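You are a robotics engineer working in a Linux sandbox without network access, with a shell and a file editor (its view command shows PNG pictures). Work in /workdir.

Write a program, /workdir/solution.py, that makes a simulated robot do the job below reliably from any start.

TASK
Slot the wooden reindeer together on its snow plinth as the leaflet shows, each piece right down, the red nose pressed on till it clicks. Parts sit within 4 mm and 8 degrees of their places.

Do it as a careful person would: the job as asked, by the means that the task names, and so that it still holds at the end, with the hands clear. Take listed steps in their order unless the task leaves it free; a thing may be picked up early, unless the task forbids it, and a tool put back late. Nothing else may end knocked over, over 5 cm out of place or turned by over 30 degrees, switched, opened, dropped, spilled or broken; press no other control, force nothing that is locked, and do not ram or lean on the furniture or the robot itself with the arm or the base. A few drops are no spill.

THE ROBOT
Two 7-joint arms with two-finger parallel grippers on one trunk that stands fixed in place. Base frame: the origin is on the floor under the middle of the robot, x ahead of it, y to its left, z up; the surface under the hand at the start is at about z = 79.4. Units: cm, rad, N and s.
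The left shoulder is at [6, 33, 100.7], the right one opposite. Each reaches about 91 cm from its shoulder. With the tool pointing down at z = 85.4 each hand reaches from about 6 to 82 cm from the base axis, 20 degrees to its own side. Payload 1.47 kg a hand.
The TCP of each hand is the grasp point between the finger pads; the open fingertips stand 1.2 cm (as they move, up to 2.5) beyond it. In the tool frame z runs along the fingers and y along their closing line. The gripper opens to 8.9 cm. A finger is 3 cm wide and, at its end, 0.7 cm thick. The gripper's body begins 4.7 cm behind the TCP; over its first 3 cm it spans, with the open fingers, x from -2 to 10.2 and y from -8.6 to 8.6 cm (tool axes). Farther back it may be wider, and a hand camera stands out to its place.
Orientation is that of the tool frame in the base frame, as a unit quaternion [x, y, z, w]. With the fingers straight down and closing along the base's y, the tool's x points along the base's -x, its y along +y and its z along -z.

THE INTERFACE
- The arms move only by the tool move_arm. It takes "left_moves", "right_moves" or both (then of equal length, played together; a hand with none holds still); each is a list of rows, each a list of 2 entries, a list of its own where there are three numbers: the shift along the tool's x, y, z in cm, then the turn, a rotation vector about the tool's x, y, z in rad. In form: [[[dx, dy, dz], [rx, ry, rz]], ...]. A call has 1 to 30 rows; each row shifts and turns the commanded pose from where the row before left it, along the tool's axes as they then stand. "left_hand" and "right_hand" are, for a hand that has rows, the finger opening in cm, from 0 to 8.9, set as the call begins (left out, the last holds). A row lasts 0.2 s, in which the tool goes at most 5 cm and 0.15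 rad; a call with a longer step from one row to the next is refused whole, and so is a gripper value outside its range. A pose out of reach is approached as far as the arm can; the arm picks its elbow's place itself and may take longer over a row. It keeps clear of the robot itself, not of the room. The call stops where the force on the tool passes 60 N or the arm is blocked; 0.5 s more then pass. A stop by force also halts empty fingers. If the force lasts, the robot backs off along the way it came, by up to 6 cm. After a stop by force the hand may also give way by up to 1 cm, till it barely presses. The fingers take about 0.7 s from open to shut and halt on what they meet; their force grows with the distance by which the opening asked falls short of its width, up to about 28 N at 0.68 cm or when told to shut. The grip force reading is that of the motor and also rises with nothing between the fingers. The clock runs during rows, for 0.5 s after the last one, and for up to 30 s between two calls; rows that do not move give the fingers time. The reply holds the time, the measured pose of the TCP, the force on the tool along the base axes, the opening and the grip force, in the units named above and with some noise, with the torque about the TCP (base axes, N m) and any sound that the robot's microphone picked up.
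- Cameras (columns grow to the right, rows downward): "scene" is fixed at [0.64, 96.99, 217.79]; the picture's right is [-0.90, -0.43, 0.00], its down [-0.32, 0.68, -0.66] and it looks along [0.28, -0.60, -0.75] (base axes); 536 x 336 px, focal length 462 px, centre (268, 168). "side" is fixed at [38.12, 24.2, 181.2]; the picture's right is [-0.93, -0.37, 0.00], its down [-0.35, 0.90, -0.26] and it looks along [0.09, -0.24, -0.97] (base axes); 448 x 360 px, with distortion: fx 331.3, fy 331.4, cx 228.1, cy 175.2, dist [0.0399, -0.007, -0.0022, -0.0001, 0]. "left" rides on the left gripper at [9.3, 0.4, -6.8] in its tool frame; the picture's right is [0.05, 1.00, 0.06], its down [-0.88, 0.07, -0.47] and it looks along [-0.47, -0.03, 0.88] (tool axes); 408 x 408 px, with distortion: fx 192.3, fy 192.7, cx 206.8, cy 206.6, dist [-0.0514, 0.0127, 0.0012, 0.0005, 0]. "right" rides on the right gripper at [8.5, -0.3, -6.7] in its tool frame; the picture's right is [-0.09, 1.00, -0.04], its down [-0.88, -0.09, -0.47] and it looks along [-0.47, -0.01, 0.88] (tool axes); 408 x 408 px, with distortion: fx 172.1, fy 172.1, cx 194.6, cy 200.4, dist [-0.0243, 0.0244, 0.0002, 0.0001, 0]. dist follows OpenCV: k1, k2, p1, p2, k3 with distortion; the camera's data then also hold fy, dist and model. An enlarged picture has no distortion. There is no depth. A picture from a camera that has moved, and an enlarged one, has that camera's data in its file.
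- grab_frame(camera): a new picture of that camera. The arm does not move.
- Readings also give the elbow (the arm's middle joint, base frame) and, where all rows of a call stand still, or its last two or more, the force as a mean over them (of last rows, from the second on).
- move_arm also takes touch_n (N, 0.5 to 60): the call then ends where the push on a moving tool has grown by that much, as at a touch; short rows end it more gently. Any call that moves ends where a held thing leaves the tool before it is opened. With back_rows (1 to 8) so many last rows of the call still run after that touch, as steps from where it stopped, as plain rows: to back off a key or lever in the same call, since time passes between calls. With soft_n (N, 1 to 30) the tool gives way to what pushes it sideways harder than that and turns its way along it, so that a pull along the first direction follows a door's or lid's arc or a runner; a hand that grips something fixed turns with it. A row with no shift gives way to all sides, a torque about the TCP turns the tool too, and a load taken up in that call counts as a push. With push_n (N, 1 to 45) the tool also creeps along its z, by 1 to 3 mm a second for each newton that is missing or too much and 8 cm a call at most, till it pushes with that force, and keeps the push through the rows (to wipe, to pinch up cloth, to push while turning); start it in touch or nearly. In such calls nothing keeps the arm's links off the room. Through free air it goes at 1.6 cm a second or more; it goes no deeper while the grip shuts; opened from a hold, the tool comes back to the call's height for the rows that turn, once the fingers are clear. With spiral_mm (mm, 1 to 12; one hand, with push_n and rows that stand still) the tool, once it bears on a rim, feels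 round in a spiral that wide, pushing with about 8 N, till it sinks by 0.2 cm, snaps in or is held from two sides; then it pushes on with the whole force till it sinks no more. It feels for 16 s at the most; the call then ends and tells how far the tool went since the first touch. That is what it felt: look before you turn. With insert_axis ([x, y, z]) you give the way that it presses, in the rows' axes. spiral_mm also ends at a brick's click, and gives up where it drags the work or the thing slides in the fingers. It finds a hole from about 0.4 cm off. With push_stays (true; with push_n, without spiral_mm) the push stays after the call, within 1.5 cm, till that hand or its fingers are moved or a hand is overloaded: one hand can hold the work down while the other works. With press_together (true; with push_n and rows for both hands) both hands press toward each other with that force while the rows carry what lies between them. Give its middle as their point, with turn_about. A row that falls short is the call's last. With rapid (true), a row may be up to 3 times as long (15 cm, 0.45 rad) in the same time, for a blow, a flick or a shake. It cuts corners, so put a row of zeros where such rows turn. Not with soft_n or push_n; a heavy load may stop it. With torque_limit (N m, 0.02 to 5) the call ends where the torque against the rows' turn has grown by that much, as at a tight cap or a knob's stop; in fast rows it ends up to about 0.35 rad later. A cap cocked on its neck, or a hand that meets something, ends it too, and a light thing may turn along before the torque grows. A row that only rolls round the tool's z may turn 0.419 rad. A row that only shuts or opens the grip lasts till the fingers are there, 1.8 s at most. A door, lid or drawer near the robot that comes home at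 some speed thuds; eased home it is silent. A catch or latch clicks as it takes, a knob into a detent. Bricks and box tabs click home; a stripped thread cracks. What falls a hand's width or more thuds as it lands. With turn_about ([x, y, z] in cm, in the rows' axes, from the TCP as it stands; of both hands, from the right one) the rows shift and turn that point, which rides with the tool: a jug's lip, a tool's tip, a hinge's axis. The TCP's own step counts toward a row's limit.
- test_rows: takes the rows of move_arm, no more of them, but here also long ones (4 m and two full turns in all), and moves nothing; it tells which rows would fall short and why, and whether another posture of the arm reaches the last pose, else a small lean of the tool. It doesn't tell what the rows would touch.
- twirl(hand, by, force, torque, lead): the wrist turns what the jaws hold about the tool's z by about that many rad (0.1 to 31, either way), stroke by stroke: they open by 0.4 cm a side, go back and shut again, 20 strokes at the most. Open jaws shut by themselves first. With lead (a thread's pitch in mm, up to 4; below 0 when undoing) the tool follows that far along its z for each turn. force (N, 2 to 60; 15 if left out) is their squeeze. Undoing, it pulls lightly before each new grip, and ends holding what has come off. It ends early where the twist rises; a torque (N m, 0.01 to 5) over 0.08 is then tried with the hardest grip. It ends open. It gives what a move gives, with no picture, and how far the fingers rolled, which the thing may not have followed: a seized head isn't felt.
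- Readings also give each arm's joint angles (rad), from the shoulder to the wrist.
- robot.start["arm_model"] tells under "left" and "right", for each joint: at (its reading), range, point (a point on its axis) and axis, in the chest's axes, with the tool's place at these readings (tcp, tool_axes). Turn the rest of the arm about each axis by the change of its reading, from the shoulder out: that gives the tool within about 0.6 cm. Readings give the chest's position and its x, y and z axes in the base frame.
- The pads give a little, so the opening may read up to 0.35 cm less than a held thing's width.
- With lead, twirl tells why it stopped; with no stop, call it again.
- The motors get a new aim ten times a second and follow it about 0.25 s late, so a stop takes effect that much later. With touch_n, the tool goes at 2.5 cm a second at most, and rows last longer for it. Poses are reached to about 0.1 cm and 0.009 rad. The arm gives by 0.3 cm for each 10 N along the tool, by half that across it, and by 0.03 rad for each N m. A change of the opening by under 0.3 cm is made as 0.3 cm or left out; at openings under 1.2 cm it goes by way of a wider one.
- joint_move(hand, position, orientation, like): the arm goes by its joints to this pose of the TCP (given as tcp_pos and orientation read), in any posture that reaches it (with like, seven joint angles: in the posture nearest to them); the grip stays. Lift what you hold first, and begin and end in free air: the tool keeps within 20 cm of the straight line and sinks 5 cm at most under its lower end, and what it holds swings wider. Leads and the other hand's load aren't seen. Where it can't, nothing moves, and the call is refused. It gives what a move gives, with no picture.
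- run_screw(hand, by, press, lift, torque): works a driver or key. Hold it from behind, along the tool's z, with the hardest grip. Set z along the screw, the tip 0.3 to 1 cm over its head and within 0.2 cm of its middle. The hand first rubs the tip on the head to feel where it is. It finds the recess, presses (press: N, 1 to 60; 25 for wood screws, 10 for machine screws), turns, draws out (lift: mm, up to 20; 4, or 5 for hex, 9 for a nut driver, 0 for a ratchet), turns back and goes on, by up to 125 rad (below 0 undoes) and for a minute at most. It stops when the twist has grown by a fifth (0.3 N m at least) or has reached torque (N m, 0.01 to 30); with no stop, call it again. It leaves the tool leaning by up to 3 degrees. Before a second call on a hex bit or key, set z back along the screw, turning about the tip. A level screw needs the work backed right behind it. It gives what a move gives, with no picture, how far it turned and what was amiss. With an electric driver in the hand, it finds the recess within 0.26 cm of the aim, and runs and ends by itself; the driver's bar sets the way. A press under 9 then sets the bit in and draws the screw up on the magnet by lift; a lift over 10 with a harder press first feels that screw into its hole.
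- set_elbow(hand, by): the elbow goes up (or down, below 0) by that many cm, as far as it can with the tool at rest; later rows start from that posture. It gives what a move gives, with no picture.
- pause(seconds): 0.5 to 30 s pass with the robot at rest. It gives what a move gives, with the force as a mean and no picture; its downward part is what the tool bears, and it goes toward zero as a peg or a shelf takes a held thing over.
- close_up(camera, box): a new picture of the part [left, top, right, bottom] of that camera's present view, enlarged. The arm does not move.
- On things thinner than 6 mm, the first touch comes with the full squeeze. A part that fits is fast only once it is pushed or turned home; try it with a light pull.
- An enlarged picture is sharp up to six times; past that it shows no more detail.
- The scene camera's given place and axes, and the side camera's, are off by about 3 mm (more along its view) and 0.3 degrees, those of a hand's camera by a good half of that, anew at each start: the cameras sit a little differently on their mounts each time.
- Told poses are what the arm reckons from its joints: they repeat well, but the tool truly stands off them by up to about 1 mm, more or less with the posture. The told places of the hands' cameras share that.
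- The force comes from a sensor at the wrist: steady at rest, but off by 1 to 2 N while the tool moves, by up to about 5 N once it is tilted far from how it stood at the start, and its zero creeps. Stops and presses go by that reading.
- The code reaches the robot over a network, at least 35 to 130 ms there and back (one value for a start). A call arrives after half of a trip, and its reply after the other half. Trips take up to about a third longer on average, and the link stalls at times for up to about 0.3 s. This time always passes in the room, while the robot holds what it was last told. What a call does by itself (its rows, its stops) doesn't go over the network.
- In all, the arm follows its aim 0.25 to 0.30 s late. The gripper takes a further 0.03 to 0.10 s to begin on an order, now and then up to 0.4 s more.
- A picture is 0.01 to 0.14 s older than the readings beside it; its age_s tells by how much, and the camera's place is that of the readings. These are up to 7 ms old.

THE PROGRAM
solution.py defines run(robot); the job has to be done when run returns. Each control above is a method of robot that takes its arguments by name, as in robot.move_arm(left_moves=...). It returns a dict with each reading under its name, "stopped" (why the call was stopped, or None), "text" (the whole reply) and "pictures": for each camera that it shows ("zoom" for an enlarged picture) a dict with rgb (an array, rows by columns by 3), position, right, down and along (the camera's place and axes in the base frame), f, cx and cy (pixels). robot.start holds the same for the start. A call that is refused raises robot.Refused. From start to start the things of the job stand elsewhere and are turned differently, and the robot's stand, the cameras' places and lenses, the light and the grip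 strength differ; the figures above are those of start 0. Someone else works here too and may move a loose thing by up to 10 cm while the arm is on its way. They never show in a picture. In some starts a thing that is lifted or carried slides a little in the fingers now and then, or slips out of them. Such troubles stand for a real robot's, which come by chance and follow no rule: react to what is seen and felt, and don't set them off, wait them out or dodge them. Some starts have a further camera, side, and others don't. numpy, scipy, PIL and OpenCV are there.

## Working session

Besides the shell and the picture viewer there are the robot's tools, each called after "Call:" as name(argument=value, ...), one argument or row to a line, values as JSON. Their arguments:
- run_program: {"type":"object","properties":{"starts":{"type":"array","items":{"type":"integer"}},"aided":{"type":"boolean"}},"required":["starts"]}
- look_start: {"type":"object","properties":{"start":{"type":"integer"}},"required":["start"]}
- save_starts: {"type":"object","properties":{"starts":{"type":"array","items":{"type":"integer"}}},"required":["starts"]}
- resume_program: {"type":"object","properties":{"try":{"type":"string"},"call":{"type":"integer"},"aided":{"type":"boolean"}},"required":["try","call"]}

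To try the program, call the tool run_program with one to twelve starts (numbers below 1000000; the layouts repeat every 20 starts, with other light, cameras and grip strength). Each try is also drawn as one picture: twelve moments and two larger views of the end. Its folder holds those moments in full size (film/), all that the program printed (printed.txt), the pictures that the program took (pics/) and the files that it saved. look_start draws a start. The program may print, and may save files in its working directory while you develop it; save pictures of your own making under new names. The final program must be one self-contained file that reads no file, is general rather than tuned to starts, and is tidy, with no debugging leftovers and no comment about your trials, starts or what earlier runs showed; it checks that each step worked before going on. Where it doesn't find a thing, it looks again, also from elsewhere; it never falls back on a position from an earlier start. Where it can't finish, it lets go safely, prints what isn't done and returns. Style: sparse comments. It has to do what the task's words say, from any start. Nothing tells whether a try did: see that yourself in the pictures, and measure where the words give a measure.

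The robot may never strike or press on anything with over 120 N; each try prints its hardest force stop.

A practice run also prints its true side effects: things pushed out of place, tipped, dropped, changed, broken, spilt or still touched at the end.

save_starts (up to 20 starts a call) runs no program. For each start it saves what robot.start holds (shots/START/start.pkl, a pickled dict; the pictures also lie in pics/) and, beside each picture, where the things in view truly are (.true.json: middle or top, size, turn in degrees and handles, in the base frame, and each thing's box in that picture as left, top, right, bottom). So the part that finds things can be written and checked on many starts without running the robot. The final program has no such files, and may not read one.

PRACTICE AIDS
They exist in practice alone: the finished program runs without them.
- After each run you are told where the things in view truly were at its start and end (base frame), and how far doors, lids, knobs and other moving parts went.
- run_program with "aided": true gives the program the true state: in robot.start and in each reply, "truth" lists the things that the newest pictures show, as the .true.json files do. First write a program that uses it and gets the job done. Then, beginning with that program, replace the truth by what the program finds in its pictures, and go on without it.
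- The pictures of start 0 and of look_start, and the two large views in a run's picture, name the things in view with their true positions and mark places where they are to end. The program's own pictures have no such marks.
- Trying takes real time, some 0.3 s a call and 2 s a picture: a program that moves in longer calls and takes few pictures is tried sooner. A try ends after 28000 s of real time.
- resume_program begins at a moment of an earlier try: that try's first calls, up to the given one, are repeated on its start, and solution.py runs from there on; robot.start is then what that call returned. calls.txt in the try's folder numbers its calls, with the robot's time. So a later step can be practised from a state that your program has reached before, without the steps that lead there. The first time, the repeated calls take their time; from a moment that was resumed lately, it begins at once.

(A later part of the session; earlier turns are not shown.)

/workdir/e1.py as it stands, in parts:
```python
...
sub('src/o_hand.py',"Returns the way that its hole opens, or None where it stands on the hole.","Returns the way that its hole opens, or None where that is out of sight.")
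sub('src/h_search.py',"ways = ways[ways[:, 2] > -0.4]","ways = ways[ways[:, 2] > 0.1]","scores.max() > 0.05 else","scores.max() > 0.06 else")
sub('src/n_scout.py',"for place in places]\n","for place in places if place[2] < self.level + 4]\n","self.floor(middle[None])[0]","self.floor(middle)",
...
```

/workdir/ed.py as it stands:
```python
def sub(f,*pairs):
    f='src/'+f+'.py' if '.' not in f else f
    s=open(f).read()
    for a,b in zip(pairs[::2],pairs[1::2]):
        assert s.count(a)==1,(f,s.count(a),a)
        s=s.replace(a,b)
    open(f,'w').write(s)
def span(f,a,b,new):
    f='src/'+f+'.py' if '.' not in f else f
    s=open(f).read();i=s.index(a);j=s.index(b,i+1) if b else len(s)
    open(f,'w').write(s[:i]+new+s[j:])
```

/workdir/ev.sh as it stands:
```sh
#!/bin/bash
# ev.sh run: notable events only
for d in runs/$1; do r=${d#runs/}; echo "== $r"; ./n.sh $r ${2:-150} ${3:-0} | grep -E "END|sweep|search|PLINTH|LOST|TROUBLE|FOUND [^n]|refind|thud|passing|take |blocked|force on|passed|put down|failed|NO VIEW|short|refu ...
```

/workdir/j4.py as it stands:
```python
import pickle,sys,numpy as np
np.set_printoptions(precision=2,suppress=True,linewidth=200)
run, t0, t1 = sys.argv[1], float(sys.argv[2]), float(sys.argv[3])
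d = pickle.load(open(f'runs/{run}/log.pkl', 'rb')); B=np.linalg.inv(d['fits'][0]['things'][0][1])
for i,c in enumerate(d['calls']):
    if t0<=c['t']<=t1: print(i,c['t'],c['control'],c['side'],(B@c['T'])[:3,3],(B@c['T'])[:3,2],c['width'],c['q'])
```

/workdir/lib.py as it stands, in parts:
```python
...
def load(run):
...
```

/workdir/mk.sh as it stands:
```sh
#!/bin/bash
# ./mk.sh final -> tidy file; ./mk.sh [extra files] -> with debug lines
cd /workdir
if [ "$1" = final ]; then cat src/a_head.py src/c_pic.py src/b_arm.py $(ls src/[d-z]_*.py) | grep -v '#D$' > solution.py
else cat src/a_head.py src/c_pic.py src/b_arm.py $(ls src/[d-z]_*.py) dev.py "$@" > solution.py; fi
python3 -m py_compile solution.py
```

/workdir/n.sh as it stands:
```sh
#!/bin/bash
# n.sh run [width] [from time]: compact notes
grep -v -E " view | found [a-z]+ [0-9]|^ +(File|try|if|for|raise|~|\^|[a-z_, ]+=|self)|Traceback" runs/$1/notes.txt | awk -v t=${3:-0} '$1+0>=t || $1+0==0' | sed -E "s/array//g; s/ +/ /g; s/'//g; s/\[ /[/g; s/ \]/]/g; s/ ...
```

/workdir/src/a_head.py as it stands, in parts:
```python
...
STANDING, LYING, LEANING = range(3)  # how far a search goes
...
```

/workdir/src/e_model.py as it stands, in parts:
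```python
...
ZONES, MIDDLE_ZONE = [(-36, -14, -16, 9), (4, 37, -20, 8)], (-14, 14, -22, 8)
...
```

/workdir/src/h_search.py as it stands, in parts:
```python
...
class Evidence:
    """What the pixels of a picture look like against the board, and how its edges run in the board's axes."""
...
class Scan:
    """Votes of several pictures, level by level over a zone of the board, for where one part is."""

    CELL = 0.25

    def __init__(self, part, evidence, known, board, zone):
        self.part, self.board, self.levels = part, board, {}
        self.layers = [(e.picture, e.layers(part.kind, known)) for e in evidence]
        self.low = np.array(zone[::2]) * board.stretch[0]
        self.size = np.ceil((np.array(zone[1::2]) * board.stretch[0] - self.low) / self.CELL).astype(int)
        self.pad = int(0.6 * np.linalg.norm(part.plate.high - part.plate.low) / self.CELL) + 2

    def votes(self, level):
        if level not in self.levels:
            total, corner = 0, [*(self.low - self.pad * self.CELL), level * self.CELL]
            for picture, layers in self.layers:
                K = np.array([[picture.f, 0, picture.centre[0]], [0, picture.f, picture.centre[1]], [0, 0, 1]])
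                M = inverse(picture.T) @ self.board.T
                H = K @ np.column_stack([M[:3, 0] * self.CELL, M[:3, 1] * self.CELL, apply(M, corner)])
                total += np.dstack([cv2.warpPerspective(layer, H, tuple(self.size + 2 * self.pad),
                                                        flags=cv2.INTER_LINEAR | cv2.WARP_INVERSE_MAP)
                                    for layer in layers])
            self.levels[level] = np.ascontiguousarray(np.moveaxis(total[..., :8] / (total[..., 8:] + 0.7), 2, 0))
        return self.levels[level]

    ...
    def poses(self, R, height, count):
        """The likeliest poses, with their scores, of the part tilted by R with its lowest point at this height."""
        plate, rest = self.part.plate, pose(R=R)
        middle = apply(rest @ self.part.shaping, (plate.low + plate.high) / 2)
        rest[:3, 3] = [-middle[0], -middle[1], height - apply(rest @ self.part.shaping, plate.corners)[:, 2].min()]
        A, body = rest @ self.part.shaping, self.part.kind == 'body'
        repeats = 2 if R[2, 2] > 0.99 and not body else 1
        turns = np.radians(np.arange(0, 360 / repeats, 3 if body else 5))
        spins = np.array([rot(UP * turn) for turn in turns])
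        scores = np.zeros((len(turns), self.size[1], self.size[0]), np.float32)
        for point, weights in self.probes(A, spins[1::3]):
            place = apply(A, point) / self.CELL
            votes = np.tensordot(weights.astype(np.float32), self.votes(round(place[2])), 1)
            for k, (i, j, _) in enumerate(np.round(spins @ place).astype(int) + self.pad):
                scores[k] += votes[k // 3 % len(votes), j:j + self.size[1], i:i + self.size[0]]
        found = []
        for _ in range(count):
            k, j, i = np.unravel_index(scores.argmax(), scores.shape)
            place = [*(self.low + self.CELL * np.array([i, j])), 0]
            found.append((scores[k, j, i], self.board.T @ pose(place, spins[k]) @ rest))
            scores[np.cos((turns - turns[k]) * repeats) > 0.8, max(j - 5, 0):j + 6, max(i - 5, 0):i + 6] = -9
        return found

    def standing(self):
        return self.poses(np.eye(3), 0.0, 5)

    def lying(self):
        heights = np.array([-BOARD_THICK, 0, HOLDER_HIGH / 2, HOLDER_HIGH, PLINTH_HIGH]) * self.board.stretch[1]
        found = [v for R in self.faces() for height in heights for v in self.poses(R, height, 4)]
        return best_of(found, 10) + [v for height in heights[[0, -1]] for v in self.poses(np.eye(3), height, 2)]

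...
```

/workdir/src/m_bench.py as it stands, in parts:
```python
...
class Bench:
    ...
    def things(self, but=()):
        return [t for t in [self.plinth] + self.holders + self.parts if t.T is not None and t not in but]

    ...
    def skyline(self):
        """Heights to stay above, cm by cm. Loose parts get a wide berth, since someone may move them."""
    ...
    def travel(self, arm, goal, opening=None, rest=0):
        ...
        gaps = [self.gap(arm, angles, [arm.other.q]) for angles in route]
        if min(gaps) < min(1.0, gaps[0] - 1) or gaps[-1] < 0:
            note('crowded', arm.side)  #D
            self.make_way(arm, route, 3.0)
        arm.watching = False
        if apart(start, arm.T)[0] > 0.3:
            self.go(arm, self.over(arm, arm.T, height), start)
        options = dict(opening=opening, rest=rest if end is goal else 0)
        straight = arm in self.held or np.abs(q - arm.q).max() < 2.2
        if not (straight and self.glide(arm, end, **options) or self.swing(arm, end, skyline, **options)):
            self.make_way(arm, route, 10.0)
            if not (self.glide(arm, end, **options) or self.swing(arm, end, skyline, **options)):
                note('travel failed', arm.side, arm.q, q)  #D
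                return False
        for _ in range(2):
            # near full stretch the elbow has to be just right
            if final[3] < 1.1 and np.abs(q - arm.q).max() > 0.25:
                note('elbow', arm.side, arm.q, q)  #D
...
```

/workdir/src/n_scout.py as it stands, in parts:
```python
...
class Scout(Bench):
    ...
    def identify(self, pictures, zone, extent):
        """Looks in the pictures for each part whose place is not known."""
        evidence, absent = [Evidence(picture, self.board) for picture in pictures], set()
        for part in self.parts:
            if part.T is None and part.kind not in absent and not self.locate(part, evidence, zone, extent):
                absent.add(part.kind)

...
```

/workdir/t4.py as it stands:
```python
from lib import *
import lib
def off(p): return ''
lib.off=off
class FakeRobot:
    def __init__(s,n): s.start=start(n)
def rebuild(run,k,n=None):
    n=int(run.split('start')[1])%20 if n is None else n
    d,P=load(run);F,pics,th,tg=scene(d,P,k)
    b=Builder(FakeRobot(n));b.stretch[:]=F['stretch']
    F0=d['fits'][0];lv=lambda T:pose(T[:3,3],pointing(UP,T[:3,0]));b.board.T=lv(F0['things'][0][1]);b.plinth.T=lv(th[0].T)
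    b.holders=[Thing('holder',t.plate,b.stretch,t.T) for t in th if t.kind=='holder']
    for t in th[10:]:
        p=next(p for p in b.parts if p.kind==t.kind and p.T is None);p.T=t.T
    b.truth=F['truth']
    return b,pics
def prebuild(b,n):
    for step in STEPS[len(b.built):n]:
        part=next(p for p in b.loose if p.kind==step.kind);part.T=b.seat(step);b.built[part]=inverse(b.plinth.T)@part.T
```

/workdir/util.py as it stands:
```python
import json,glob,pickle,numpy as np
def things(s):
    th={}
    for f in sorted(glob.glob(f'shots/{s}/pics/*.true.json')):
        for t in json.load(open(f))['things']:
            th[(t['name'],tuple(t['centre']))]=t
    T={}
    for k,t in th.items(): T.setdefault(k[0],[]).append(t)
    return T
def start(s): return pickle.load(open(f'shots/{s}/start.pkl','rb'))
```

```bash
cd /workdir && python3 j4.py 040_start142 0 194 | grep right | awk '{$1="";print}' | sed -E 's/ +/ /g' | awk 'NR%1==0' | cut -c1-150 | tail -42
```

```text
 8.1 joint_move right [ 21.24 -15.93 32.63] [-0. -0. -1.] 8.87 [-1.76 0.76 2.35 2.32 -0.51 1.42 -2.31]
 39.3 move_arm right [ 2.44 -1.75 18.99] [-0. -0. -1.] 8.87 [-0.34 0.64 0.99 1.74 -0.59 1.1 -2.3 ]
 43.9 move_arm right [11.53 -1.27 17.38] [ 0. -0. -1.] 8.87 [-0.31 0.34 0.69 2.01 -0.28 0.89 -0.79]
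 45.2 move_arm right [11.57 -1.27 17.92] [ 0. -0. -1.] 8.87 [-0.32 0.33 0.69 2. -0.27 0.9 -0.79]
 50.5 move_arm right [14.28 -7.73 18.93] [-0.59 0.25 -0.77] 8.87 [-1.52 0.8 1.52 2.62 -1.26 0.2 -2.29]
 53.5 move_arm right [15.4 0.27 26.37] [ 0.04 -0.08 -1. ] 8.87 [-0.87 0.67 1.42 1.77 -0.64 1.4 -2.44]
 56.1 move_arm right [ 5.94 -12.68 22.39] [ 0.14 0.09 -0.99] 8.87 [-0.69 0.47 1.47 2.07 -0.66 1.2 -1.99]
 58.8 move_arm right [ 24.45 -12.56 24.06] [-0.18 0.18 -0.97] 8.87 [-1.84 1.07 2.12 2.64 -0.96 1.13 -2.28]
 85.3 joint_move right [16.68 -8.48 24.02] [-0.66 0.45 -0.6 ] 8.87 [-2.14 0.15 1.95 2.76 -1.27 -0.59 -2.16]
 86.8 move_arm right [16.74 -8.47 15.52] [-0.66 0.44 -0.61] 8.87 [-2.29 -0.54 2.16 2.75 -0.94 -1.21 -2.24]
 88.3 move_arm right [16.76 -8.45 14.88] [-0.66 0.45 -0.61] 8.87 [-2.3 -0.57 2.19 2.74 -0.92 -1.24 -2.25]
 128.8 move_arm right [ 5.77 -9.75 15.27] [-0.58 0.51 -0.63] 8.87 [-1.81 -0.51 2.16 2.71 -0.51 -0.9 -2.44]
 171.9 move_arm right [22.68 5.04 15.31] [-0. -0. -1.] 1.96 [-2.57 -1.07 2.06 1.24 -2.22 -1.33 1.36]
 173.4 move_arm right [22.78 4.99 12.7 ] [-0. 0. -1.] 1.96 [-2.57 -1.1 2.08 1.28 -2.19 -1.28 1.34]
 177.5 move_arm right [22.66 5.17 5.17] [-0. 0. -1.] 1.96 [-2.59 -1.21 2.14 1.29 -2.12 -1.18 1.32]
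 179.0 move_arm right [22.65 5.16 5.18] [-0. -0. -1.] 0.55 [-2.59 -1.21 2.14 1.28 -2.12 -1.18 1.31]
 180.5 move_arm right [22.65 5.17 7.68] [-0. -0. -1.] 0.55 [-2.58 -1.18 2.11 1.29 -2.13 -1.22 1.32]
 182.4 move_arm right [22.56 5.18 18.38] [ 0. 0. -1.] 0.55 [-2.57 -1.06 2.01 1.18 -2.22 -1.41 1.39]
 184.1 move_arm right [22.51 5.14 23.71] [ 0. 0. -1.] 0.55 [-2.61 -1.02 2. 1.06 -2.26 -1.52 1.45]
 185.7 move_arm right [22.51 5.19 29.15] [ 0. 0. -1.] 0.55 [-2.71 -0.99 2.03 0.84 -2.29 -1.66 1.53]
```

```bash
cd /workdir && python3 j4.py 039_start143 600 875 | grep right | awk '{$1="";print}' | sed -E 's/ +/ /g' | cut -c1-150 | tail -14; python3 j4.py 040_start144 58 100 | grep right | awk '{$1="";print}' | sed -E 's/ +/ /g' | cut -c1-150; grep -E "^ *(6|7|8|9)[0-9]\.[0-9] " runs/040_start144/notes.txt | cut -c1-250; python3 -c "
from lib import *
print(np.array(start(0)['arm_model']['right']['range']).T)"
```

```text
 674.0 move_arm right [12.67 -0.04 20.93] [-0.01 0. -1. ] 0.0 [-1.93 -0.35 2.14 1.84 0.34 1.12 0.22]
 677.3 move_arm right [12.82 -0.08 25.34] [-0. -0. -1.] 0.0 [-1.9 -0.32 2.09 1.75 0.3 1.24 0.25]
 686.9 move_arm right [12.78 -0.15 27.99] [-0. -0. -1.] 0.0 [-1.88 -0.31 2.07 1.69 0.28 1.31 0.26]
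 690.7 joint_move right [-1.38 -1.98 27.92] [ 0.03 -0.17 -0.98] 0.0 [ 0.09 0.68 0.76 1.08 -0.34 1.67 -2.39]
 692.1 move_arm right [-1.26 -2.02 26.4 ] [ 0.03 -0.17 -0.98] 8.87 [ 0.07 0.67 0.77 1.15 -0.33 1.62 -2.39]
 694.1 move_arm right [-10.43 -14.76 23.95] [ 0.26 0.18 -0.95] 8.87 [ 0.44 0.55 0.71 1.39 -0.61 1.55 -1.84]
 696.5 move_arm right [ 8.05 -14.86 24.64] [-0.22 0.17 -0.96] 8.87 [ 0.04 -0.38 0.48 2.41 0.33 0.82 -2.89]
 707.4 move_arm right [ 8.05 -14.88 30.23] [-0.21 0.17 -0.96] 8.87 [ 0.05 -0.42 0.44 2.29 0.31 0.99 -2.87]
 710.8 joint_move right [16.88 -7.16 30.38] [-0.78 0.38 -0.5 ] 8.87 [-1.71 0.1 1.49 2.29 -1.87 -0.91 -1.02]
 712.2 move_arm right [16.83 -7.26 23.99] [-0.78 0.38 -0.5 ] 8.87 [-1.46 0.37 1.27 2.4 -1.88 -0.65 -1.23]
 767.5 move_arm right [10.14 -8.2 25.36] [-0.68 0.44 -0.59] 8.87 [-1.74 0.23 1.78 2.43 -1.77 -0.47 -1.45]
 823.8 move_arm right [12.09 -9.25 22.92] [-0.23 0.2 -0.95] 8.87 [-1.86 -0.34 1.98 1.83 -2.55 -0.96 -0.54]
 825.4 move_arm right [11.97 -9.39 19.57] [-0.23 0.2 -0.95] 8.87 [-1.92 -0.36 2.06 1.89 -2.52 -0.89 -0.59]
 874.6 move_arm right [ 15.81 -13.73 13.52] [-0. 0. -1.] 2.01 [-1.76 -0.9 1.67 1.98 -2.17 -1.25 1.22]
 59.1 move_arm right [ 8.84 -12.34 23.97] [ 0.26 0.16 -0.95] 8.88 [-1.17 0.31 2.18 2.06 -0.51 1.46 -1.88]
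 61.7 move_arm right [ 24.28 -14.36 23.38] [-0.07 0.1 -0.99] 8.88 [-1.54 1.22 2.4 2.51 -0.76 1.6 -2.36]
 87.9 move_arm right [ 24.26 -14.27 24.26] [-0.07 0.1 -0.99] 8.88 [-1.53 1.2 2.42 2.49 -0.75 1.62 -2.36]
 89.4 move_arm right [ 24.28 -14.32 29.69] [-0.07 0.1 -0.99] 8.88 [-1.5 1.14 2.5 2.33 -0.67 1.71 -2.38]
 99.7 joint_move right [22.14 -8.48 29.59] [-0.73 0.31 -0.61] 8.88 [-2.45 1.03 2.6 2.77 0.29 0.68 2.61]
  61.7 view right 0 [ 29.46 -22.66  29.01] [ 0.1   0.06 -0.99] [-1.54  1.22  2.4   2.51 -0.76  1.6  -2.36]
  61.7 found legs 0.88 [-17.88   5.04   5.61] y [-0.69  0.72 -0.  ] z [0.   0.01 1.  ] ('true', array([-0.16, -0.06, -0.02]), 0)
  61.7 found legs 0.92 [-27.64   5.21   5.64] y [-0.77  0.64 -0.01] z [-0.    0.01  1.  ] ('true', array([-0.14, -0.04,  0.  ]), 0)
  61.7 found saddle 0.85 [-23.5  -12.82   3.07] y [-0.01  1.   -0.  ] z [0. 0. 1.] ('true', array([-0.07, -0.01, -0.06]), 0)
  61.7 found rib 0.9 [-18.28  -5.88   2.77] y [-0.29 -0.96  0.01] z [0.01 0.01 1.  ] ('true', array([-0.11, -0.01, -0.06]), 0)
  61.7 found rib 0.88 [-28.52  -5.92   2.75] y [-0.21  0.98 -0.01] z [-0.01  0.01  1.  ] ('true', array([-0.06, -0.01, -0.09]), 0)
  61.7 found body 0.9 [24.94  3.06  5.53] y [-0.04  1.   -0.01] z [-0.    0.01  1.  ] ('true', array([-0.14, -0.04, -0.1 ]), 0)
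  61.7 found antlers 0.9 [23.6  -4.71  4.58] y [-0.    1.   -0.01] z [0.   0.01 1.  ] ('true', array([-0.16, -0.04, -0.05]), 0)
  61.7 found nose 0.91 [ 15.92 -10.12   0.77] y [-0.  1.  0.] z [0. 0. 1.] ('true', array([-0.09, -0.11, -0.16]), 0)
  61.7 found ears 0.92 [ 29.26 -13.63   1.71] y [-0.  1. -0.] z [-0.  0.  1.] ('true', array([-0.15, -0.1 , -0.02]), 0)
  61.7 found tail 0.91 [ 16.09 -13.63   2.75] y [-0.  1. -0.] z [0. 0. 1.] ('true', array([-0.1 , -0.08,  0.02]), 0)
  61.7 survey #0 [94.26 94.53] [('body', 0.93), ('legs', 0.94), ('legs', 0.93), ('antlers', 0.91), ('saddle', 0.87), ('rib', 0.92), ('rib', 0.88), ('ears', 0.93), ('tail', 0.93)] [array([-0.23,  0.03,  0.1 ]), array([ 0.06,  0.07, -0.26])]
  91.1 test right right hand would fall short: row 2 (row 2: the arm would meet the robot's body; short by 0.2 cm and 0.087 rad; another posture of the arm reaches the last pose)
  91.1 travel failed right [-1.5   1.14  2.5   2.33 -0.67  1.71 -2.38] [-2.34  0.49  2.93  2.68  2.94 -0.05 -0.01]
[[-3.054 -2.025 -3.054 -0.052 -3.054 -1.658 -3.054]
 [ 3.054  2.059  3.054  3.159  3.054  3.107  3.054]]
```

```bash
cd /workdir && cat > j6.py <<'E'
import pickle,glob,sys,numpy as np
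np.set_printoptions(precision=2,suppress=True,linewidth=200)
tot=0;fl=[];ok=[]
for f in sorted(sum((glob.glob(f'runs/{g}/log.pkl') for g in sys.argv[1:]),[])):
    C=pickle.load(open(f,'rb'))['calls']
    for side in('left','right'):
        c=[x for x in C if x['side']==side]
        for a,b in zip(c,c[1:]):
            if b['control']=='move_arm' and a['T'][2,2]>-0.97 and b['T'][2,2]<-0.97 and a['q'][5]<0.9:
                (fl if b['q'][5]<0 else ok).append(round(a['q'][5],2))
print('flipped',sorted(map(float,fl)));print('ok',sorted(map(float,ok)))
E
python3 j6.py '038*' '039*' '040*' | cut -c1-1500
```

```text
flipped [-0.9, -0.89]
ok [-0.2, -0.19, -0.12, -0.12, -0.12, -0.04, -0.04, -0.04, -0.03, -0.01, -0.01, 0.02, 0.02, 0.04, 0.04, 0.04, 0.04, 0.04, 0.05, 0.06, 0.06, 0.07, 0.08, 0.08, 0.1, 0.11, 0.15, 0.16, 0.18, 0.18, 0.2, 0.2, 0.21, 0.24, 0.24, 0.26, 0.28, 0.31, 0.34, 0.35, 0.36, 0.37, 0.37, 0.38, 0.39, 0.39, 0.4, 0.4, 0.41, 0.41, 0.41, 0.42, 0.42, 0.44, 0.48, 0.49, 0.49, 0.49, 0.49, 0.5, 0.5, 0.5, 0.51, 0.51, 0.52, 0.53, 0.55, 0.55, 0.56, 0.58, 0.58, 0.58, 0.58, 0.6, 0.61, 0.62, 0.63, 0.64, 0.65, 0.65, 0.67, 0.67, 0.68, 0.68, 0.69, 0.69, 0.69, 0.7, 0.7, 0.72, 0.74, 0.74, 0.74, 0.75, 0.76, 0.76, 0.76, 0.76, 0.77, 0.77, 0.77, 0.78, 0.8, 0.85, 0.85, 0.86, 0.86, 0.86, 0.87, 0.89, 0.89, 0.9]
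```

```bash
cd /workdir && python3 - <<'E'
from ed import *
sub('m_bench','''        straight = arm in self.held or np.abs(q - arm.q).max() < 2.2
''','''        bent_back = arm.q[5] < -0.3 and q[5] > 0.3
        straight = arm in self.held or np.abs(q - arm.q).max() < 2.2 and not bent_back
''')
sub('h_search','''    CELL = 0.25

    def __init__(self, part, evidence''','''    CELL, GRADES = 0.25, 50

    def __init__(self, part, evidence''',
'''            self.levels[level] = np.ascontiguousarray(np.moveaxis(total[..., :8] / (total[..., 8:] + 0.7), 2, 0))
''','''            votes = np.moveaxis(total[..., :8] / (total[..., 8:] + 0.7), 2, 0)
            self.levels[level] = np.clip(np.round(votes * self.GRADES), -127, 127).astype(np.int8, order='C')
''',
'''np.tensordot(weights.astype(np.float32), self.votes(round(place[2])), 1)''','''np.tensordot((weights / self.GRADES).astype(np.float32), self.votes(round(place[2])), 1)''')
E
cat > j7.py <<'E'
from t4 import *
import resource,lib
rss=lambda:resource.getrusage(0).ru_maxrss//1024
b,pics=rebuild('040_start149',0)
print(rss())
for p in b.parts:p.T=None
t=time.process_time()
for P,z in zip((pics[-6:-3],pics[-3:]),ZONES): b.identify(P,z,STANDING)
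print(rss(),time.process_time()-t)
b,pics=rebuild('039_start143',20)
p=min((p for p in b.parts if p.kind=='legs'),key=lambda p:np.linalg.norm(p.middle-b.plinth.middle));p.T=None
t=time.process_time();b.identify(pics,(-6.8,17.2,-12,12),LEANING);print(rss(),time.process_time()-t)
E
python3 j7.py | cut -c1-110
```

```text
584
found legs 0.9351198871650211 [-22.141   5.422   5.896] y [-0.875  0.485 -0.005] z [-0.004  0.003  1.   ] 
found legs 0.8975265017667845 [-31.843   3.586   5.899] y [-0.028  1.    -0.003] z [-0.001  0.003  1.   ] 
found saddle 0.8338192419825073 [-25.69  -12.878   3.174] y [ 0.012  1.    -0.005] z [-0.004  0.005  1.   ] 
found rib 0.8952702702702703 [-20.187  -4.269   2.896] y [-0.003  1.    -0.006] z [-0.005  0.006  1.   ] 
found rib 0.9088235294117647 [-32.522  -6.509   2.871] y [-0.14  -0.99   0.004] z [-0.002  0.005  1.   ] 
found body 0.9564606741573034 [26.915  5.858  5.846] y [-0.004  1.    -0.001] z [0.005 0.001 1.   ] 
found antlers 0.9119496855345912 [26.571 -5.308  4.818] y [ 0.021  1.    -0.007] z [-0.     0.007  1.   ] 
found nose 1.0 [ 12.029 -15.244   0.854] y [-0.  1.  0.] z [0. 0. 1.] 
found ears 0.8915401301518439 [ 31.742 -13.732   1.77 ] y [-0.113  0.994 -0.002] z [-0.003  0.001  1.   ] 
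found tail 0.9438202247191011 [ 18.064 -15.385   2.852] y [0.005 1.    0.001] z [-0.002 -0.001  1.   ] 
588 25.344985585
FOUND legs 0.8502722323049002 [10.225 -0.726  1.58 ] y [ 0.259 -0.085  0.962] z [ 0.949 -0.162 -0.27 ] 
746 5.2289673279999995
```

```bash
cd /workdir && cat > j7.py <<'E'
from t4 import *
import tracemalloc,lib
lib.note=lambda *a:None
b,pics=rebuild('040_start149',0)
for p in b.parts:p.T=None
tracemalloc.start()
def peak(tag):
    print(tag,[v>>20 for v in tracemalloc.get_traced_memory()]);tracemalloc.reset_peak()
ev=[Evidence(p,b.board) for p in pics[-3:]];peak('evidence')
s=Scan(b.parts[0],ev,b.things(),b.board,np.add(ZONES[1],[-6,6,-6,6]));peak('scan')
t=time.process_time();s.standing();peak('standing %.1f'%(time.process_time()-t))
t=time.process_time();s.lying();peak('lying %.1f'%(time.process_time()-t))
b.skyline();peak('skyline')
E
python3 j7.py | cut -c1-110; python3 -c "
import resource,cv2,numpy,scipy.ndimage,scipy.spatial.transform
print(resource.getrusage(0).ru_maxrss//1024)"
```

```text
evidence [30, 98]
scan [48, 70]
standing 3.0 [79, 125]
lying 16.9 [90, 137]
skyline [90, 91]
78
```

```bash
cd /workdir && ./mk.sh && df -h /workdir | tail -1 && du -sh runs
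```

```text
/dev/vda        252G  6.0G   76G   8% /
4.5G	runs
```

Call:
run_program(
  starts=[147,148,150,151,152,153,154,156,157,160],
  aided=true,
)

```text
start 147: the program ran to its end; ended at 655 s after 424 calls; force stops 0; side effects: none; picture: runs/041_start147/film.png
truly, at the start (base frame, cm): pair of legs middle [62.1, 24.4, 74.0], turned -154.0 degrees; pair of legs middle [60.5, 14.5, 74.0], turned 1.0 degrees; reindeer rib middle [53.7, 27.3, 71.2], turned 80.0 degrees; reindeer rib middle [51.6, 16.1, 71.2], turned 80.0 degrees; red saddle middle [41.9, 24.2, 71.4], turned 65.0 degrees; white tail middle [37.2, -13.6, 71.1], turned 100.0 degrees; pair of ears middle [30.9, -29.6, 70.1], turned 92.0 degrees; pair of antlers middle [43.1, -25.0, 73.0], turned 80.0 degrees; reindeer body middle [50.5, -26.5, 74.0], turned -102.0 degrees; red nose middle [34.9, -10.7, 69.2], turned -165.0 degrees; snow plinth middle [52.1, -2.4, 69.2], turned -100.0 degrees; reindeer board middle [47.7, -2.6, 68.6], turned -100.0 degrees; reindeer leaflet middle [78.0, -3.4, 80.2], turned -101.0 degrees
truly, at the end (base frame, cm): pair of legs middle [53.1, 2.4, 74.6], turned 170.0 degrees; pair of legs middle [51.3, -7.3, 74.6], turned -11.0 degrees; reindeer rib middle [52.6, 0.0, 79.5], turned 170.0 degrees; reindeer rib middle [51.7, -4.9, 79.5], turned 170.0 degrees; red saddle middle [52.2, -2.4, 79.8], turned -10.0 degrees; white tail middle [53.4, 4.3, 81.4], turned 170.0 degrees; pair of ears middle [51.0, -9.1, 86.9], turned 170.0 degrees; pair of antlers middle [50.5, -11.3, 89.6], turned -10.0 degrees; reindeer body middle [51.7, -5.2, 82.0], turned -100.0 degrees; red nose middle [49.8, -15.1, 87.2], turned 164.0 degrees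; brass candle cup middle [49.2, -55.0, 69.8], turned -87.0 degrees; brass candle cup middle [54.9, -61.2, 69.8], turned -122.0 degrees; brass candle cup middle [60.3, -57.2, 69.8], turned -127.0 degrees; reindeer board middle [47.7, -2.6, 68.6], turned -100.0 degrees
The reindeer is built.

start 148: the program ran to its end; ended at 854 s after 552 calls; force stops 0; side effects: none; picture: runs/041_start148/film.png
truly, at the start (base frame, cm): pair of legs middle [67.0, 29.2, 90.4], turned -158.0 degrees; pair of legs middle [66.4, 15.2, 90.4], turned -36.0 degrees; reindeer rib middle [54.3, 27.9, 87.4], turned 95.0 degrees; reindeer rib middle [56.8, 15.2, 87.4], turned 90.0 degrees; red saddle middle [47.2, 21.4, 87.7], turned 90.0 degrees; white tail middle [45.9, -21.1, 87.3], turned 90.0 degrees; pair of ears middle [43.9, -37.0, 86.2], turned 90.0 degrees; pair of antlers middle [55.4, -29.3, 89.3], turned 90.0 degrees; reindeer body middle [66.0, -29.8, 90.4], turned -90.0 degrees; red nose middle [43.0, -7.0, 85.3], turned 129.0 degrees; reindeer board middle [56.1, -5.0, 84.7], turned -90.0 degrees; snow plinth middle [60.7, -4.0, 85.3], turned -90.0 degrees
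truly, at the end (base frame, cm): pair of legs middle [60.8, 1.2, 91.0], turned 179.0 degrees; pair of legs middle [60.7, -9.3, 91.0], turned -1.0 degrees; reindeer rib middle [60.8, -1.4, 96.4], turned -1.0 degrees; reindeer rib middle [60.7, -6.7, 96.4], turned 179.0 degrees; red saddle middle [60.7, -4.1, 96.7], turned 179.0 degrees; white tail middle [60.8, 3.2, 98.4], turned 179.0 degrees; pair of ears middle [60.6, -11.2, 104.2], turned -1.0 degrees; pair of antlers middle [60.6, -13.6, 107.1], turned -1.0 degrees; reindeer body middle [60.7, -7.0, 99.0], turned -91.0 degrees; red nose middle [60.6, -17.7, 104.6], turned -146.0 degrees
The reindeer is built.

start 150: the program ran to its end; ended at 585 s after 404 calls; force stops 0; side effects: none; picture: runs/041_start150/film.png
truly, at the start (base frame, cm): pair of legs middle [55.7, 19.8, 79.4], turned 31.0 degrees; pair of legs middle [55.5, 11.0, 79.4], turned 3.0 degrees; reindeer rib middle [46.6, 20.4, 76.7], turned 90.0 degrees; reindeer rib middle [44.4, 9.9, 76.7], turned 98.0 degrees; red saddle middle [37.6, 14.7, 76.9], turned 90.0 degrees; white tail middle [36.7, -25.0, 76.6], turned 90.0 degrees; pair of ears middle [38.3, -38.1, 75.6], turned 83.0 degrees; pair of antlers middle [43.4, -32.3, 78.4], turned 93.0 degrees; reindeer body middle [55.6, -32.9, 79.4], turned -90.0 degrees; red nose middle [37.5, -19.0, 74.8], turned -90.0 degrees; snow plinth middle [50.4, -8.9, 74.8], turned -90.0 degrees; reindeer board middle [46.2, -9.9, 74.2], turned -90.0 degrees; reindeer leaflet middle [77.5, -9.7, 86.1], turned -94.0 degrees; brass candle cup middle [68.3, -55.1, 75.6], turned -88.0 degrees
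truly, at the end (base frame, cm): pair of legs middle [50.4, -4.1, 80.0], turned 0.0 degrees; pair of legs middle [50.5, -13.9, 80.0], turned 0.0 degrees; reindeer rib middle [50.5, -6.6, 84.8], turned -180.0 degrees; reindeer rib middle [50.5, -11.5, 84.8], turned -180.0 degrees; red saddle middle [50.5, -9.1, 85.0], turned 0.0 degrees; white tail middle [50.4, -2.2, 86.6], turned 0.0 degrees; pair of ears middle [50.5, -15.7, 91.8], turned 0.0 degrees; pair of antlers middle [50.5, -17.9, 94.4], turned -180.0 degrees; reindeer body middle [50.5, -11.8, 87.1], turned -90.0 degrees; red nose middle [50.6, -21.8, 92.1], turned -90.0 degrees; reindeer board middle [46.2, -9.9, 74.2], turned -90.0 degrees; snow plinth middle [50.5, -9.0, 74.8], turned -90.0 degrees; brass candle cup middle [56.7, -65.3, 75.6], turned -136.0 degrees
The reindeer is built.

start 151: the program ran to its end; ended at 597 s after 428 calls; force stops 0; side effects: none; picture: runs/041_start151/film.png
truly, at the start (base frame, cm): pair of legs middle [49.7, 26.4, 80.4], turned 163.0 degrees; pair of legs middle [51.9, 13.4, 80.4], turned -138.0 degrees; reindeer rib middle [41.9, 23.4, 77.7], turned 97.0 degrees; reindeer rib middle [45.1, 11.5, 77.7], turned 105.0 degrees; red saddle middle [32.4, 18.0, 78.0], turned 103.0 degrees; white tail middle [38.0, -20.1, 77.6], turned 97.0 degrees; pair of ears middle [40.6, -30.3, 76.7], turned 106.0 degrees; pair of antlers middle [45.9, -27.6, 79.4], turned 97.0 degrees; reindeer body middle [54.5, -24.0, 80.3], turned -86.0 degrees; red nose middle [34.8, -15.4, 75.9], turned 178.0 degrees; reindeer board middle [45.0, -4.8, 75.3], turned -83.0 degrees; snow plinth middle [48.9, -3.5, 75.9], turned -83.0 degrees
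truly, at the end (base frame, cm): pair of legs middle [48.4, 1.0, 80.9], turned -173.0 degrees; pair of legs middle [49.5, -8.1, 80.9], turned -173.0 degrees; reindeer rib middle [48.6, -1.3, 85.5], turned -173.0 degrees; reindeer rib middle [49.2, -5.9, 85.5], turned -173.0 degrees; red saddle middle [48.9, -3.6, 85.8], turned -173.0 degrees; white tail middle [48.1, 2.8, 87.3], turned -173.0 degrees; pair of ears middle [49.7, -9.8, 92.3], turned -173.0 degrees; pair of antlers middle [50.0, -11.9, 94.8], turned 7.0 degrees; reindeer body middle [49.2, -6.2, 87.8], turned -83.0 degrees; red nose middle [50.4, -15.5, 92.6], turned 178.0 degrees; brass candle cup middle [64.2, -53.5, 76.6], turned -34.0 degrees; reindeer board middle [45.1, -4.8, 75.3], turned -83.0 degrees; snow plinth middle [49.0, -3.6, 75.9], turned -83.0 degrees
The reindeer is built.

start 152: the program ran to its end; ended at 617 s after 422 calls; force stops 0; side effects: none; picture: runs/041_start152/film.png
truly, at the start (base frame, cm): pair of legs middle [58.2, 13.1, 86.5], turned -167.0 degrees; pair of legs middle [57.2, 3.6, 86.5], turned 21.0 degrees; reindeer rib middle [49.4, 16.1, 83.5], turned 81.0 degrees; reindeer rib middle [45.0, 4.8, 83.5], turned 75.0 degrees; red saddle middle [37.0, 11.4, 83.8], turned 71.0 degrees; white tail middle [29.0, -30.3, 83.4], turned 86.0 degrees; pair of ears middle [31.0, -42.9, 82.4], turned 76.0 degrees; pair of antlers middle [37.2, -38.8, 85.4], turned 91.0 degrees; reindeer body middle [50.0, -41.6, 86.4], turned -99.0 degrees; red nose middle [26.3, -33.7, 81.5], turned -22.0 degrees; reindeer board middle [43.9, -15.7, 80.9], turned -99.0 degrees; snow plinth middle [48.5, -15.5, 81.5], turned -99.0 degrees
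truly, at the end (base frame, cm): pair of legs middle [49.4, -10.3, 87.0], turned 171.0 degrees; pair of legs middle [47.8, -20.7, 87.0], turned -9.0 degrees; reindeer rib middle [49.0, -12.9, 92.2], turned 171.0 degrees; reindeer rib middle [48.2, -18.1, 92.2], turned 171.0 degrees; red saddle middle [48.6, -15.5, 92.5], turned -9.0 degrees; white tail middle [49.7, -8.3, 94.2], turned 172.0 degrees; pair of ears middle [47.5, -22.6, 99.8], turned -9.0 degrees; pair of antlers middle [47.2, -24.9, 102.6], turned 171.0 degrees; reindeer body middle [48.1, -18.4, 94.7], turned -99.0 degrees; red nose middle [46.5, -29.0, 100.1], turned -67.0 degrees; reindeer board middle [43.9, -15.8, 80.9], turned -99.0 degrees; snow plinth middle [48.6, -15.5, 81.5], turned -99.0 degrees
The reindeer is built.

start 153: the program ran to its end; ended at 611 s after 408 calls; force stops 0; side effects: none; picture: runs/041_start153/film.png
truly, at the start (base frame, cm): pair of legs middle [61.2, 28.0, 82.9], turned -176.0 degrees; pair of legs middle [62.1, 19.2, 82.9], turned -153.0 degrees; reindeer rib middle [53.5, 29.1, 79.9], turned 96.0 degrees; reindeer rib middle [53.1, 17.2, 79.9], turned 96.0 degrees; red saddle middle [43.2, 22.1, 80.2], turned 96.0 degrees; white tail middle [46.4, -19.2, 79.8], turned 96.0 degrees; pair of ears middle [45.4, -33.5, 78.7], turned 101.0 degrees; pair of antlers middle [54.4, -25.3, 81.8], turned 109.0 degrees; reindeer body middle [66.8, -25.4, 82.8], turned -84.0 degrees; red nose middle [48.5, -3.8, 77.9], turned 6.0 degrees; snow plinth middle [58.9, -1.1, 77.9], turned -84.0 degrees; reindeer board middle [54.6, -2.5, 77.2], turned -84.0 degrees
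truly, at the end (base frame, cm): pair of legs middle [58.4, 4.0, 83.5], turned -174.0 degrees; pair of legs middle [59.5, -6.2, 83.5], turned -174.0 degrees; reindeer rib middle [58.7, 1.4, 88.7], turned -174.0 degrees; reindeer rib middle [59.2, -3.7, 88.7], turned -174.0 degrees; red saddle middle [58.9, -1.2, 89.0], turned 6.0 degrees; white tail middle [58.2, 5.9, 90.7], turned 6.0 degrees; pair of ears middle [59.7, -8.1, 96.4], turned -174.0 degrees; pair of antlers middle [59.9, -10.4, 99.3], turned -174.0 degrees; reindeer body middle [59.2, -4.0, 91.3], turned -84.0 degrees; red nose middle [60.3, -14.4, 96.8], turned 23.0 degrees
The reindeer is built.

start 154: the program ran to its end; ended at 811 s after 522 calls; force stops 0; side effects: none; picture: runs/041_start154/film.png
truly, at the start (base frame, cm): pair of legs middle [72.4, 28.9, 87.2], turned 15.0 degrees; pair of legs middle [70.5, 17.1, 87.2], turned -171.0 degrees; reindeer rib middle [62.7, 31.5, 84.2], turned 83.0 degrees; reindeer rib middle [61.3, 19.4, 84.2], turned 83.0 degrees; red saddle middle [52.4, 26.6, 84.5], turned 83.0 degrees; white tail middle [46.4, -15.9, 84.1], turned 83.0 degrees; pair of ears middle [47.7, -29.6, 83.1], turned 77.0 degrees; pair of antlers middle [55.1, -25.1, 86.1], turned 83.0 degrees; reindeer body middle [65.7, -26.7, 87.1], turned -97.0 degrees; red nose middle [41.4, -10.2, 81.4], turned -68.0 degrees; reindeer board middle [58.5, -0.9, 81.6], turned -97.0 degrees; snow plinth middle [63.2, -0.4, 82.3], turned -97.0 degrees
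truly, at the end (base frame, cm): pair of legs middle [63.8, 4.9, 87.8], turned -6.0 degrees; pair of legs middle [62.7, -5.6, 87.8], turned 174.0 degrees; reindeer rib middle [63.5, 2.2, 92.9], turned 174.0 degrees; reindeer rib middle [63.0, -3.0, 92.9], turned 174.0 degrees; red saddle middle [63.2, -0.4, 93.1], turned -6.0 degrees; white tail middle [64.0, 6.9, 94.8], turned -6.0 degrees; pair of ears middle [62.5, -7.6, 100.4], turned -6.0 degrees; pair of antlers middle [62.2, -9.9, 103.2], turned 174.0 degrees; reindeer body middle [62.9, -3.4, 95.4], turned -96.0 degrees; red nose middle [61.8, -14.1, 100.7], turned 41.0 degrees
The reindeer is built.

start 156: the program ran to its end; ended at 665 s after 477 calls; force stops 0; side effects: none; picture: runs/041_start156/film.png
truly, at the start (base frame, cm): pair of legs middle [68.4, 24.3, 83.3], turned -11.0 degrees; pair of legs middle [65.7, 12.7, 83.3], turned -146.0 degrees; reindeer rib middle [57.1, 27.6, 80.1], turned 73.0 degrees; reindeer rib middle [56.0, 14.7, 80.1], turned 78.0 degrees; red saddle middle [49.2, 21.7, 80.4], turned 77.0 degrees; white tail middle [37.6, -19.6, 80.0], turned 78.0 degrees; pair of ears middle [34.6, -33.9, 78.9], turned 78.0 degrees; pair of antlers middle [45.5, -29.8, 82.1], turned 78.0 degrees; reindeer body middle [54.7, -32.0, 83.2], turned -101.0 degrees; red nose middle [43.6, -4.3, 78.0], turned 49.0 degrees; reindeer board middle [51.2, -5.5, 77.3], turned -102.0 degrees; snow plinth middle [56.0, -5.5, 78.0], turned -102.0 degrees
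truly, at the end (base frame, cm): pair of legs middle [57.1, -0.2, 83.9], turned -12.0 degrees; pair of legs middle [55.0, -10.8, 83.9], turned 168.0 degrees; reindeer rib middle [56.6, -2.9, 89.4], turned 169.0 degrees; reindeer rib middle [55.5, -8.2, 89.4], turned 169.0 degrees; red saddle middle [56.1, -5.5, 89.7], turned -11.0 degrees; white tail middle [57.5, 1.8, 91.5], turned 168.0 degrees; pair of ears middle [54.7, -12.7, 97.6], turned -11.0 degrees; pair of antlers middle [54.2, -15.1, 100.6], turned -11.0 degrees; reindeer body middle [55.5, -8.5, 92.1], turned -101.0 degrees; red nose middle [53.3, -19.3, 97.9], turned 52.0 degrees; brass candle cup middle [59.9, -58.2, 78.7], turned -87.0 degrees; brass candle cup middle [56.2, -64.7, 78.7], turned -65.0 degrees; reindeer board middle [51.3, -5.5, 77.3], turned -102.0 degrees; snow plinth middle [56.1, -5.5, 78.0], turned -102.0 degrees
The reindeer is built.

start 157: the program ran to its end; ended at 619 s after 407 calls; force stops 0; side effects: none; picture: runs/041_start157/film.png
truly, at the start (base frame, cm): pair of legs middle [80.0, 32.5, 85.4], turned 12.0 degrees; pair of legs middle [78.0, 22.5, 85.4], turned 163.0 degrees; reindeer rib middle [70.3, 35.4, 82.3], turned 76.0 degrees; reindeer rib middle [67.3, 23.3, 82.3], turned 76.0 degrees; red saddle middle [59.3, 31.7, 82.6], turned 76.0 degrees; white tail middle [48.1, -10.3, 82.2], turned 76.0 degrees; pair of ears middle [43.2, -23.3, 81.1], turned 86.0 degrees; pair of antlers middle [55.7, -20.7, 84.3], turned 76.0 degrees; reindeer body middle [68.5, -22.9, 85.3], turned -105.0 degrees; red nose middle [50.6, -2.9, 80.2], turned -159.0 degrees; reindeer board middle [62.0, 3.3, 79.6], turned -104.0 degrees
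truly, at the end (base frame, cm): pair of legs middle [68.1, 8.4, 86.0], turned -14.0 degrees; pair of legs middle [65.5, -2.0, 86.0], turned 166.0 degrees; reindeer rib middle [67.4, 5.8, 91.3], turned 166.0 degrees; reindeer rib middle [66.2, 0.6, 91.3], turned 166.0 degrees; red saddle middle [66.8, 3.2, 91.6], turned -13.0 degrees; white tail middle [68.6, 10.4, 93.3], turned 167.0 degrees; pair of ears middle [65.0, -3.9, 99.1], turned 166.0 degrees; pair of antlers middle [64.5, -6.2, 102.0], turned 166.0 degrees; reindeer body middle [66.1, 0.3, 93.9], turned -104.0 degrees; red nose middle [63.4, -10.3, 99.5], turned -160.0 degrees; brass candle cup middle [61.5, -50.5, 80.9], turned -84.0 degrees; brass candle cup middle [61.1, -61.5, 80.9], turned -64.0 degrees
The reindeer is built.

start 160: the program ran to its end; ended at 659 s after 424 calls; force stops 0; side effects: none; picture: runs/041_start160/film.png
truly, at the start (base frame, cm): pair of legs middle [70.1, 26.9, 86.0], turned 29.0 degrees; pair of legs middle [68.8, 15.8, 86.0], turned 82.0 degrees; reindeer rib middle [58.4, 29.6, 83.1], turned -115.0 degrees; reindeer rib middle [58.9, 17.2, 83.1], turned 82.0 degrees; red saddle middle [49.9, 24.9, 83.4], turned 82.0 degrees; white tail middle [44.3, -18.9, 83.0], turned 92.0 degrees; pair of ears middle [40.6, -33.3, 82.0], turned 82.0 degrees; pair of antlers middle [51.4, -28.4, 85.0], turned 81.0 degrees; reindeer body middle [62.2, -30.3, 86.0], turned -98.0 degrees; red nose middle [43.0, -13.0, 81.1], turned -136.0 degrees; reindeer board middle [55.4, -3.5, 80.5], turned -98.0 degrees; snow plinth middle [60.2, -3.1, 81.1], turned -98.0 degrees
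truly, at the end (base frame, cm): pair of legs middle [61.0, 2.3, 86.6], turned -8.0 degrees; pair of legs middle [59.6, -8.6, 86.6], turned -8.0 degrees; reindeer rib middle [60.7, -0.4, 91.7], turned 172.0 degrees; reindeer rib middle [60.0, -5.9, 91.7], turned 172.0 degrees; red saddle middle [60.3, -3.1, 92.0], turned 172.0 degrees; white tail middle [61.3, 4.4, 93.7], turned 172.0 degrees; pair of ears middle [59.3, -10.6, 99.3], turned -8.0 degrees; pair of antlers middle [59.0, -13.0, 102.1], turned -8.0 degrees; reindeer body middle [59.9, -6.2, 94.2], turned -98.0 degrees; red nose middle [58.4, -17.2, 99.6], turned -136.0 degrees; brass candle cup middle [61.3, -52.3, 81.8], turned -105.0 degrees
The reindeer is built.
```

```bash
cd /workdir; ./ev.sh '041_*' 150 | head -70; cat runs/041*/fault.txt; grep -h "SEATED" runs/04[01]*/notes.txt | awk '{n=NF; k=$3; if($(n-2)>a[k])a[k]=$(n-2); if($(n-1)>u[k])u[k]=$(n-1); if($n>g[k])g[k]=$n} END{for(k in a)print k,a[k],u[k],g[k]}'
```

```text
== 041_start147
 514.7 NO VIEW right
 655.4 END cpu 80 s 287 MB
== 041_start148
 245.7 LOST nose has been moved [3.17 -17.66 .81]
 245.7 TROUBLE the nose has been moved
 277.8 search nose [-8.87 15.13 -29.45 -5.45] #39 cpu 32 s 298 MB
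 306.0 roll right [49.04 -5.9 85.19]
 334.2 roll right [49.27 -2.83 85.18]
 364.6 roll None None
 383.7 put down nose [-. -. 1.] [. . -1.]
 410.7 roll right [49.86 -1.35 85.29]
 449.2 NO VIEW left
 535.7 search rib [-14 14 -22 8] #62 cpu 40 s 298 MB
 854.4 END cpu 64 s 298 MB
== 041_start150
 585.0 END cpu 84 s 286 MB
== 041_start151
 596.9 END cpu 83 s 279 MB
== 041_start152
 92.3 travel failed right [-2.82 1.28 2.48 3.04 0 .64 2.51] [2.77 .31 2.81 2.76 -2.03 -.9 -2.03]
 617.5 END cpu 106 s 294 MB
== 041_start153
 610.6 END cpu 63 s 295 MB
== 041_start154
 210.8 roll None None
 226.7 put down nose [-. -. 1.] [. . -1.]
 266.1 roll left [51.25 6.99 82.18]
 304.4 roll left [50.57 10.22 82.28]
 330.2 roll left [52.83 10.06 82.34]
 354.5 NO VIEW left
 470.5 search rib [-14 14 -22 8] #47 cpu 38 s 296 MB
 810.6 END cpu 65 s 296 MB
== 041_start156
 369.7 ! left move_arm [.3 .2 -.3] heard: thud | row 9 left hand: the held thing left the tool; the commanded pose is now the measured one
 369.7 LOST rib slipped out of the fingers [-11.6 -1.01 20.45]
 369.7 TROUBLE the rib slipped out of the fingers
 395.8 FOUND rib .96 [-26.29 -.81 .27] y [. -.01 1.] z [.26 .96 .01] true [-.01 -.14 .01] 90
 395.8 search rib [-23.16 .84 -12.97 11.03] #64 cpu 49 s 302 MB
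 395.8 passing 2.49 1
 426.7 take right tip [-2.33 0 2.24] [. 0 -1.] [-4.17 -12.19 9.37] [-.08 -.71 -.7]
 577.6 refused it found no way there; nothing moved
 665.2 END cpu 70 s 302 MB
== 041_start157
 265.7 refused it found no way there; nothing moved
 461.5 NO VIEW right
 570.4 refused it found no way there; nothing moved
 618.8 END cpu 67 s 297 MB
== 041_start160
 458.0 sweep left -3.3 [0 1.11 1.62 .98 -1.19 1.86 -2.23] [.2 .71 .73 1.03 -.45 1.55 -2.46]
 658.6 END cpu 62 s 297 MB
ears 0.08 0.07 0.97
tail 0.05  1.13
antlers 0.15 0.09 0.69
front 0.14 0.12 0.98
body 0.09 0.08 0.88
nose 0.11 0.06 
hind 0.14 0.1 1.2
saddle 0.11 0.02 1.36
```

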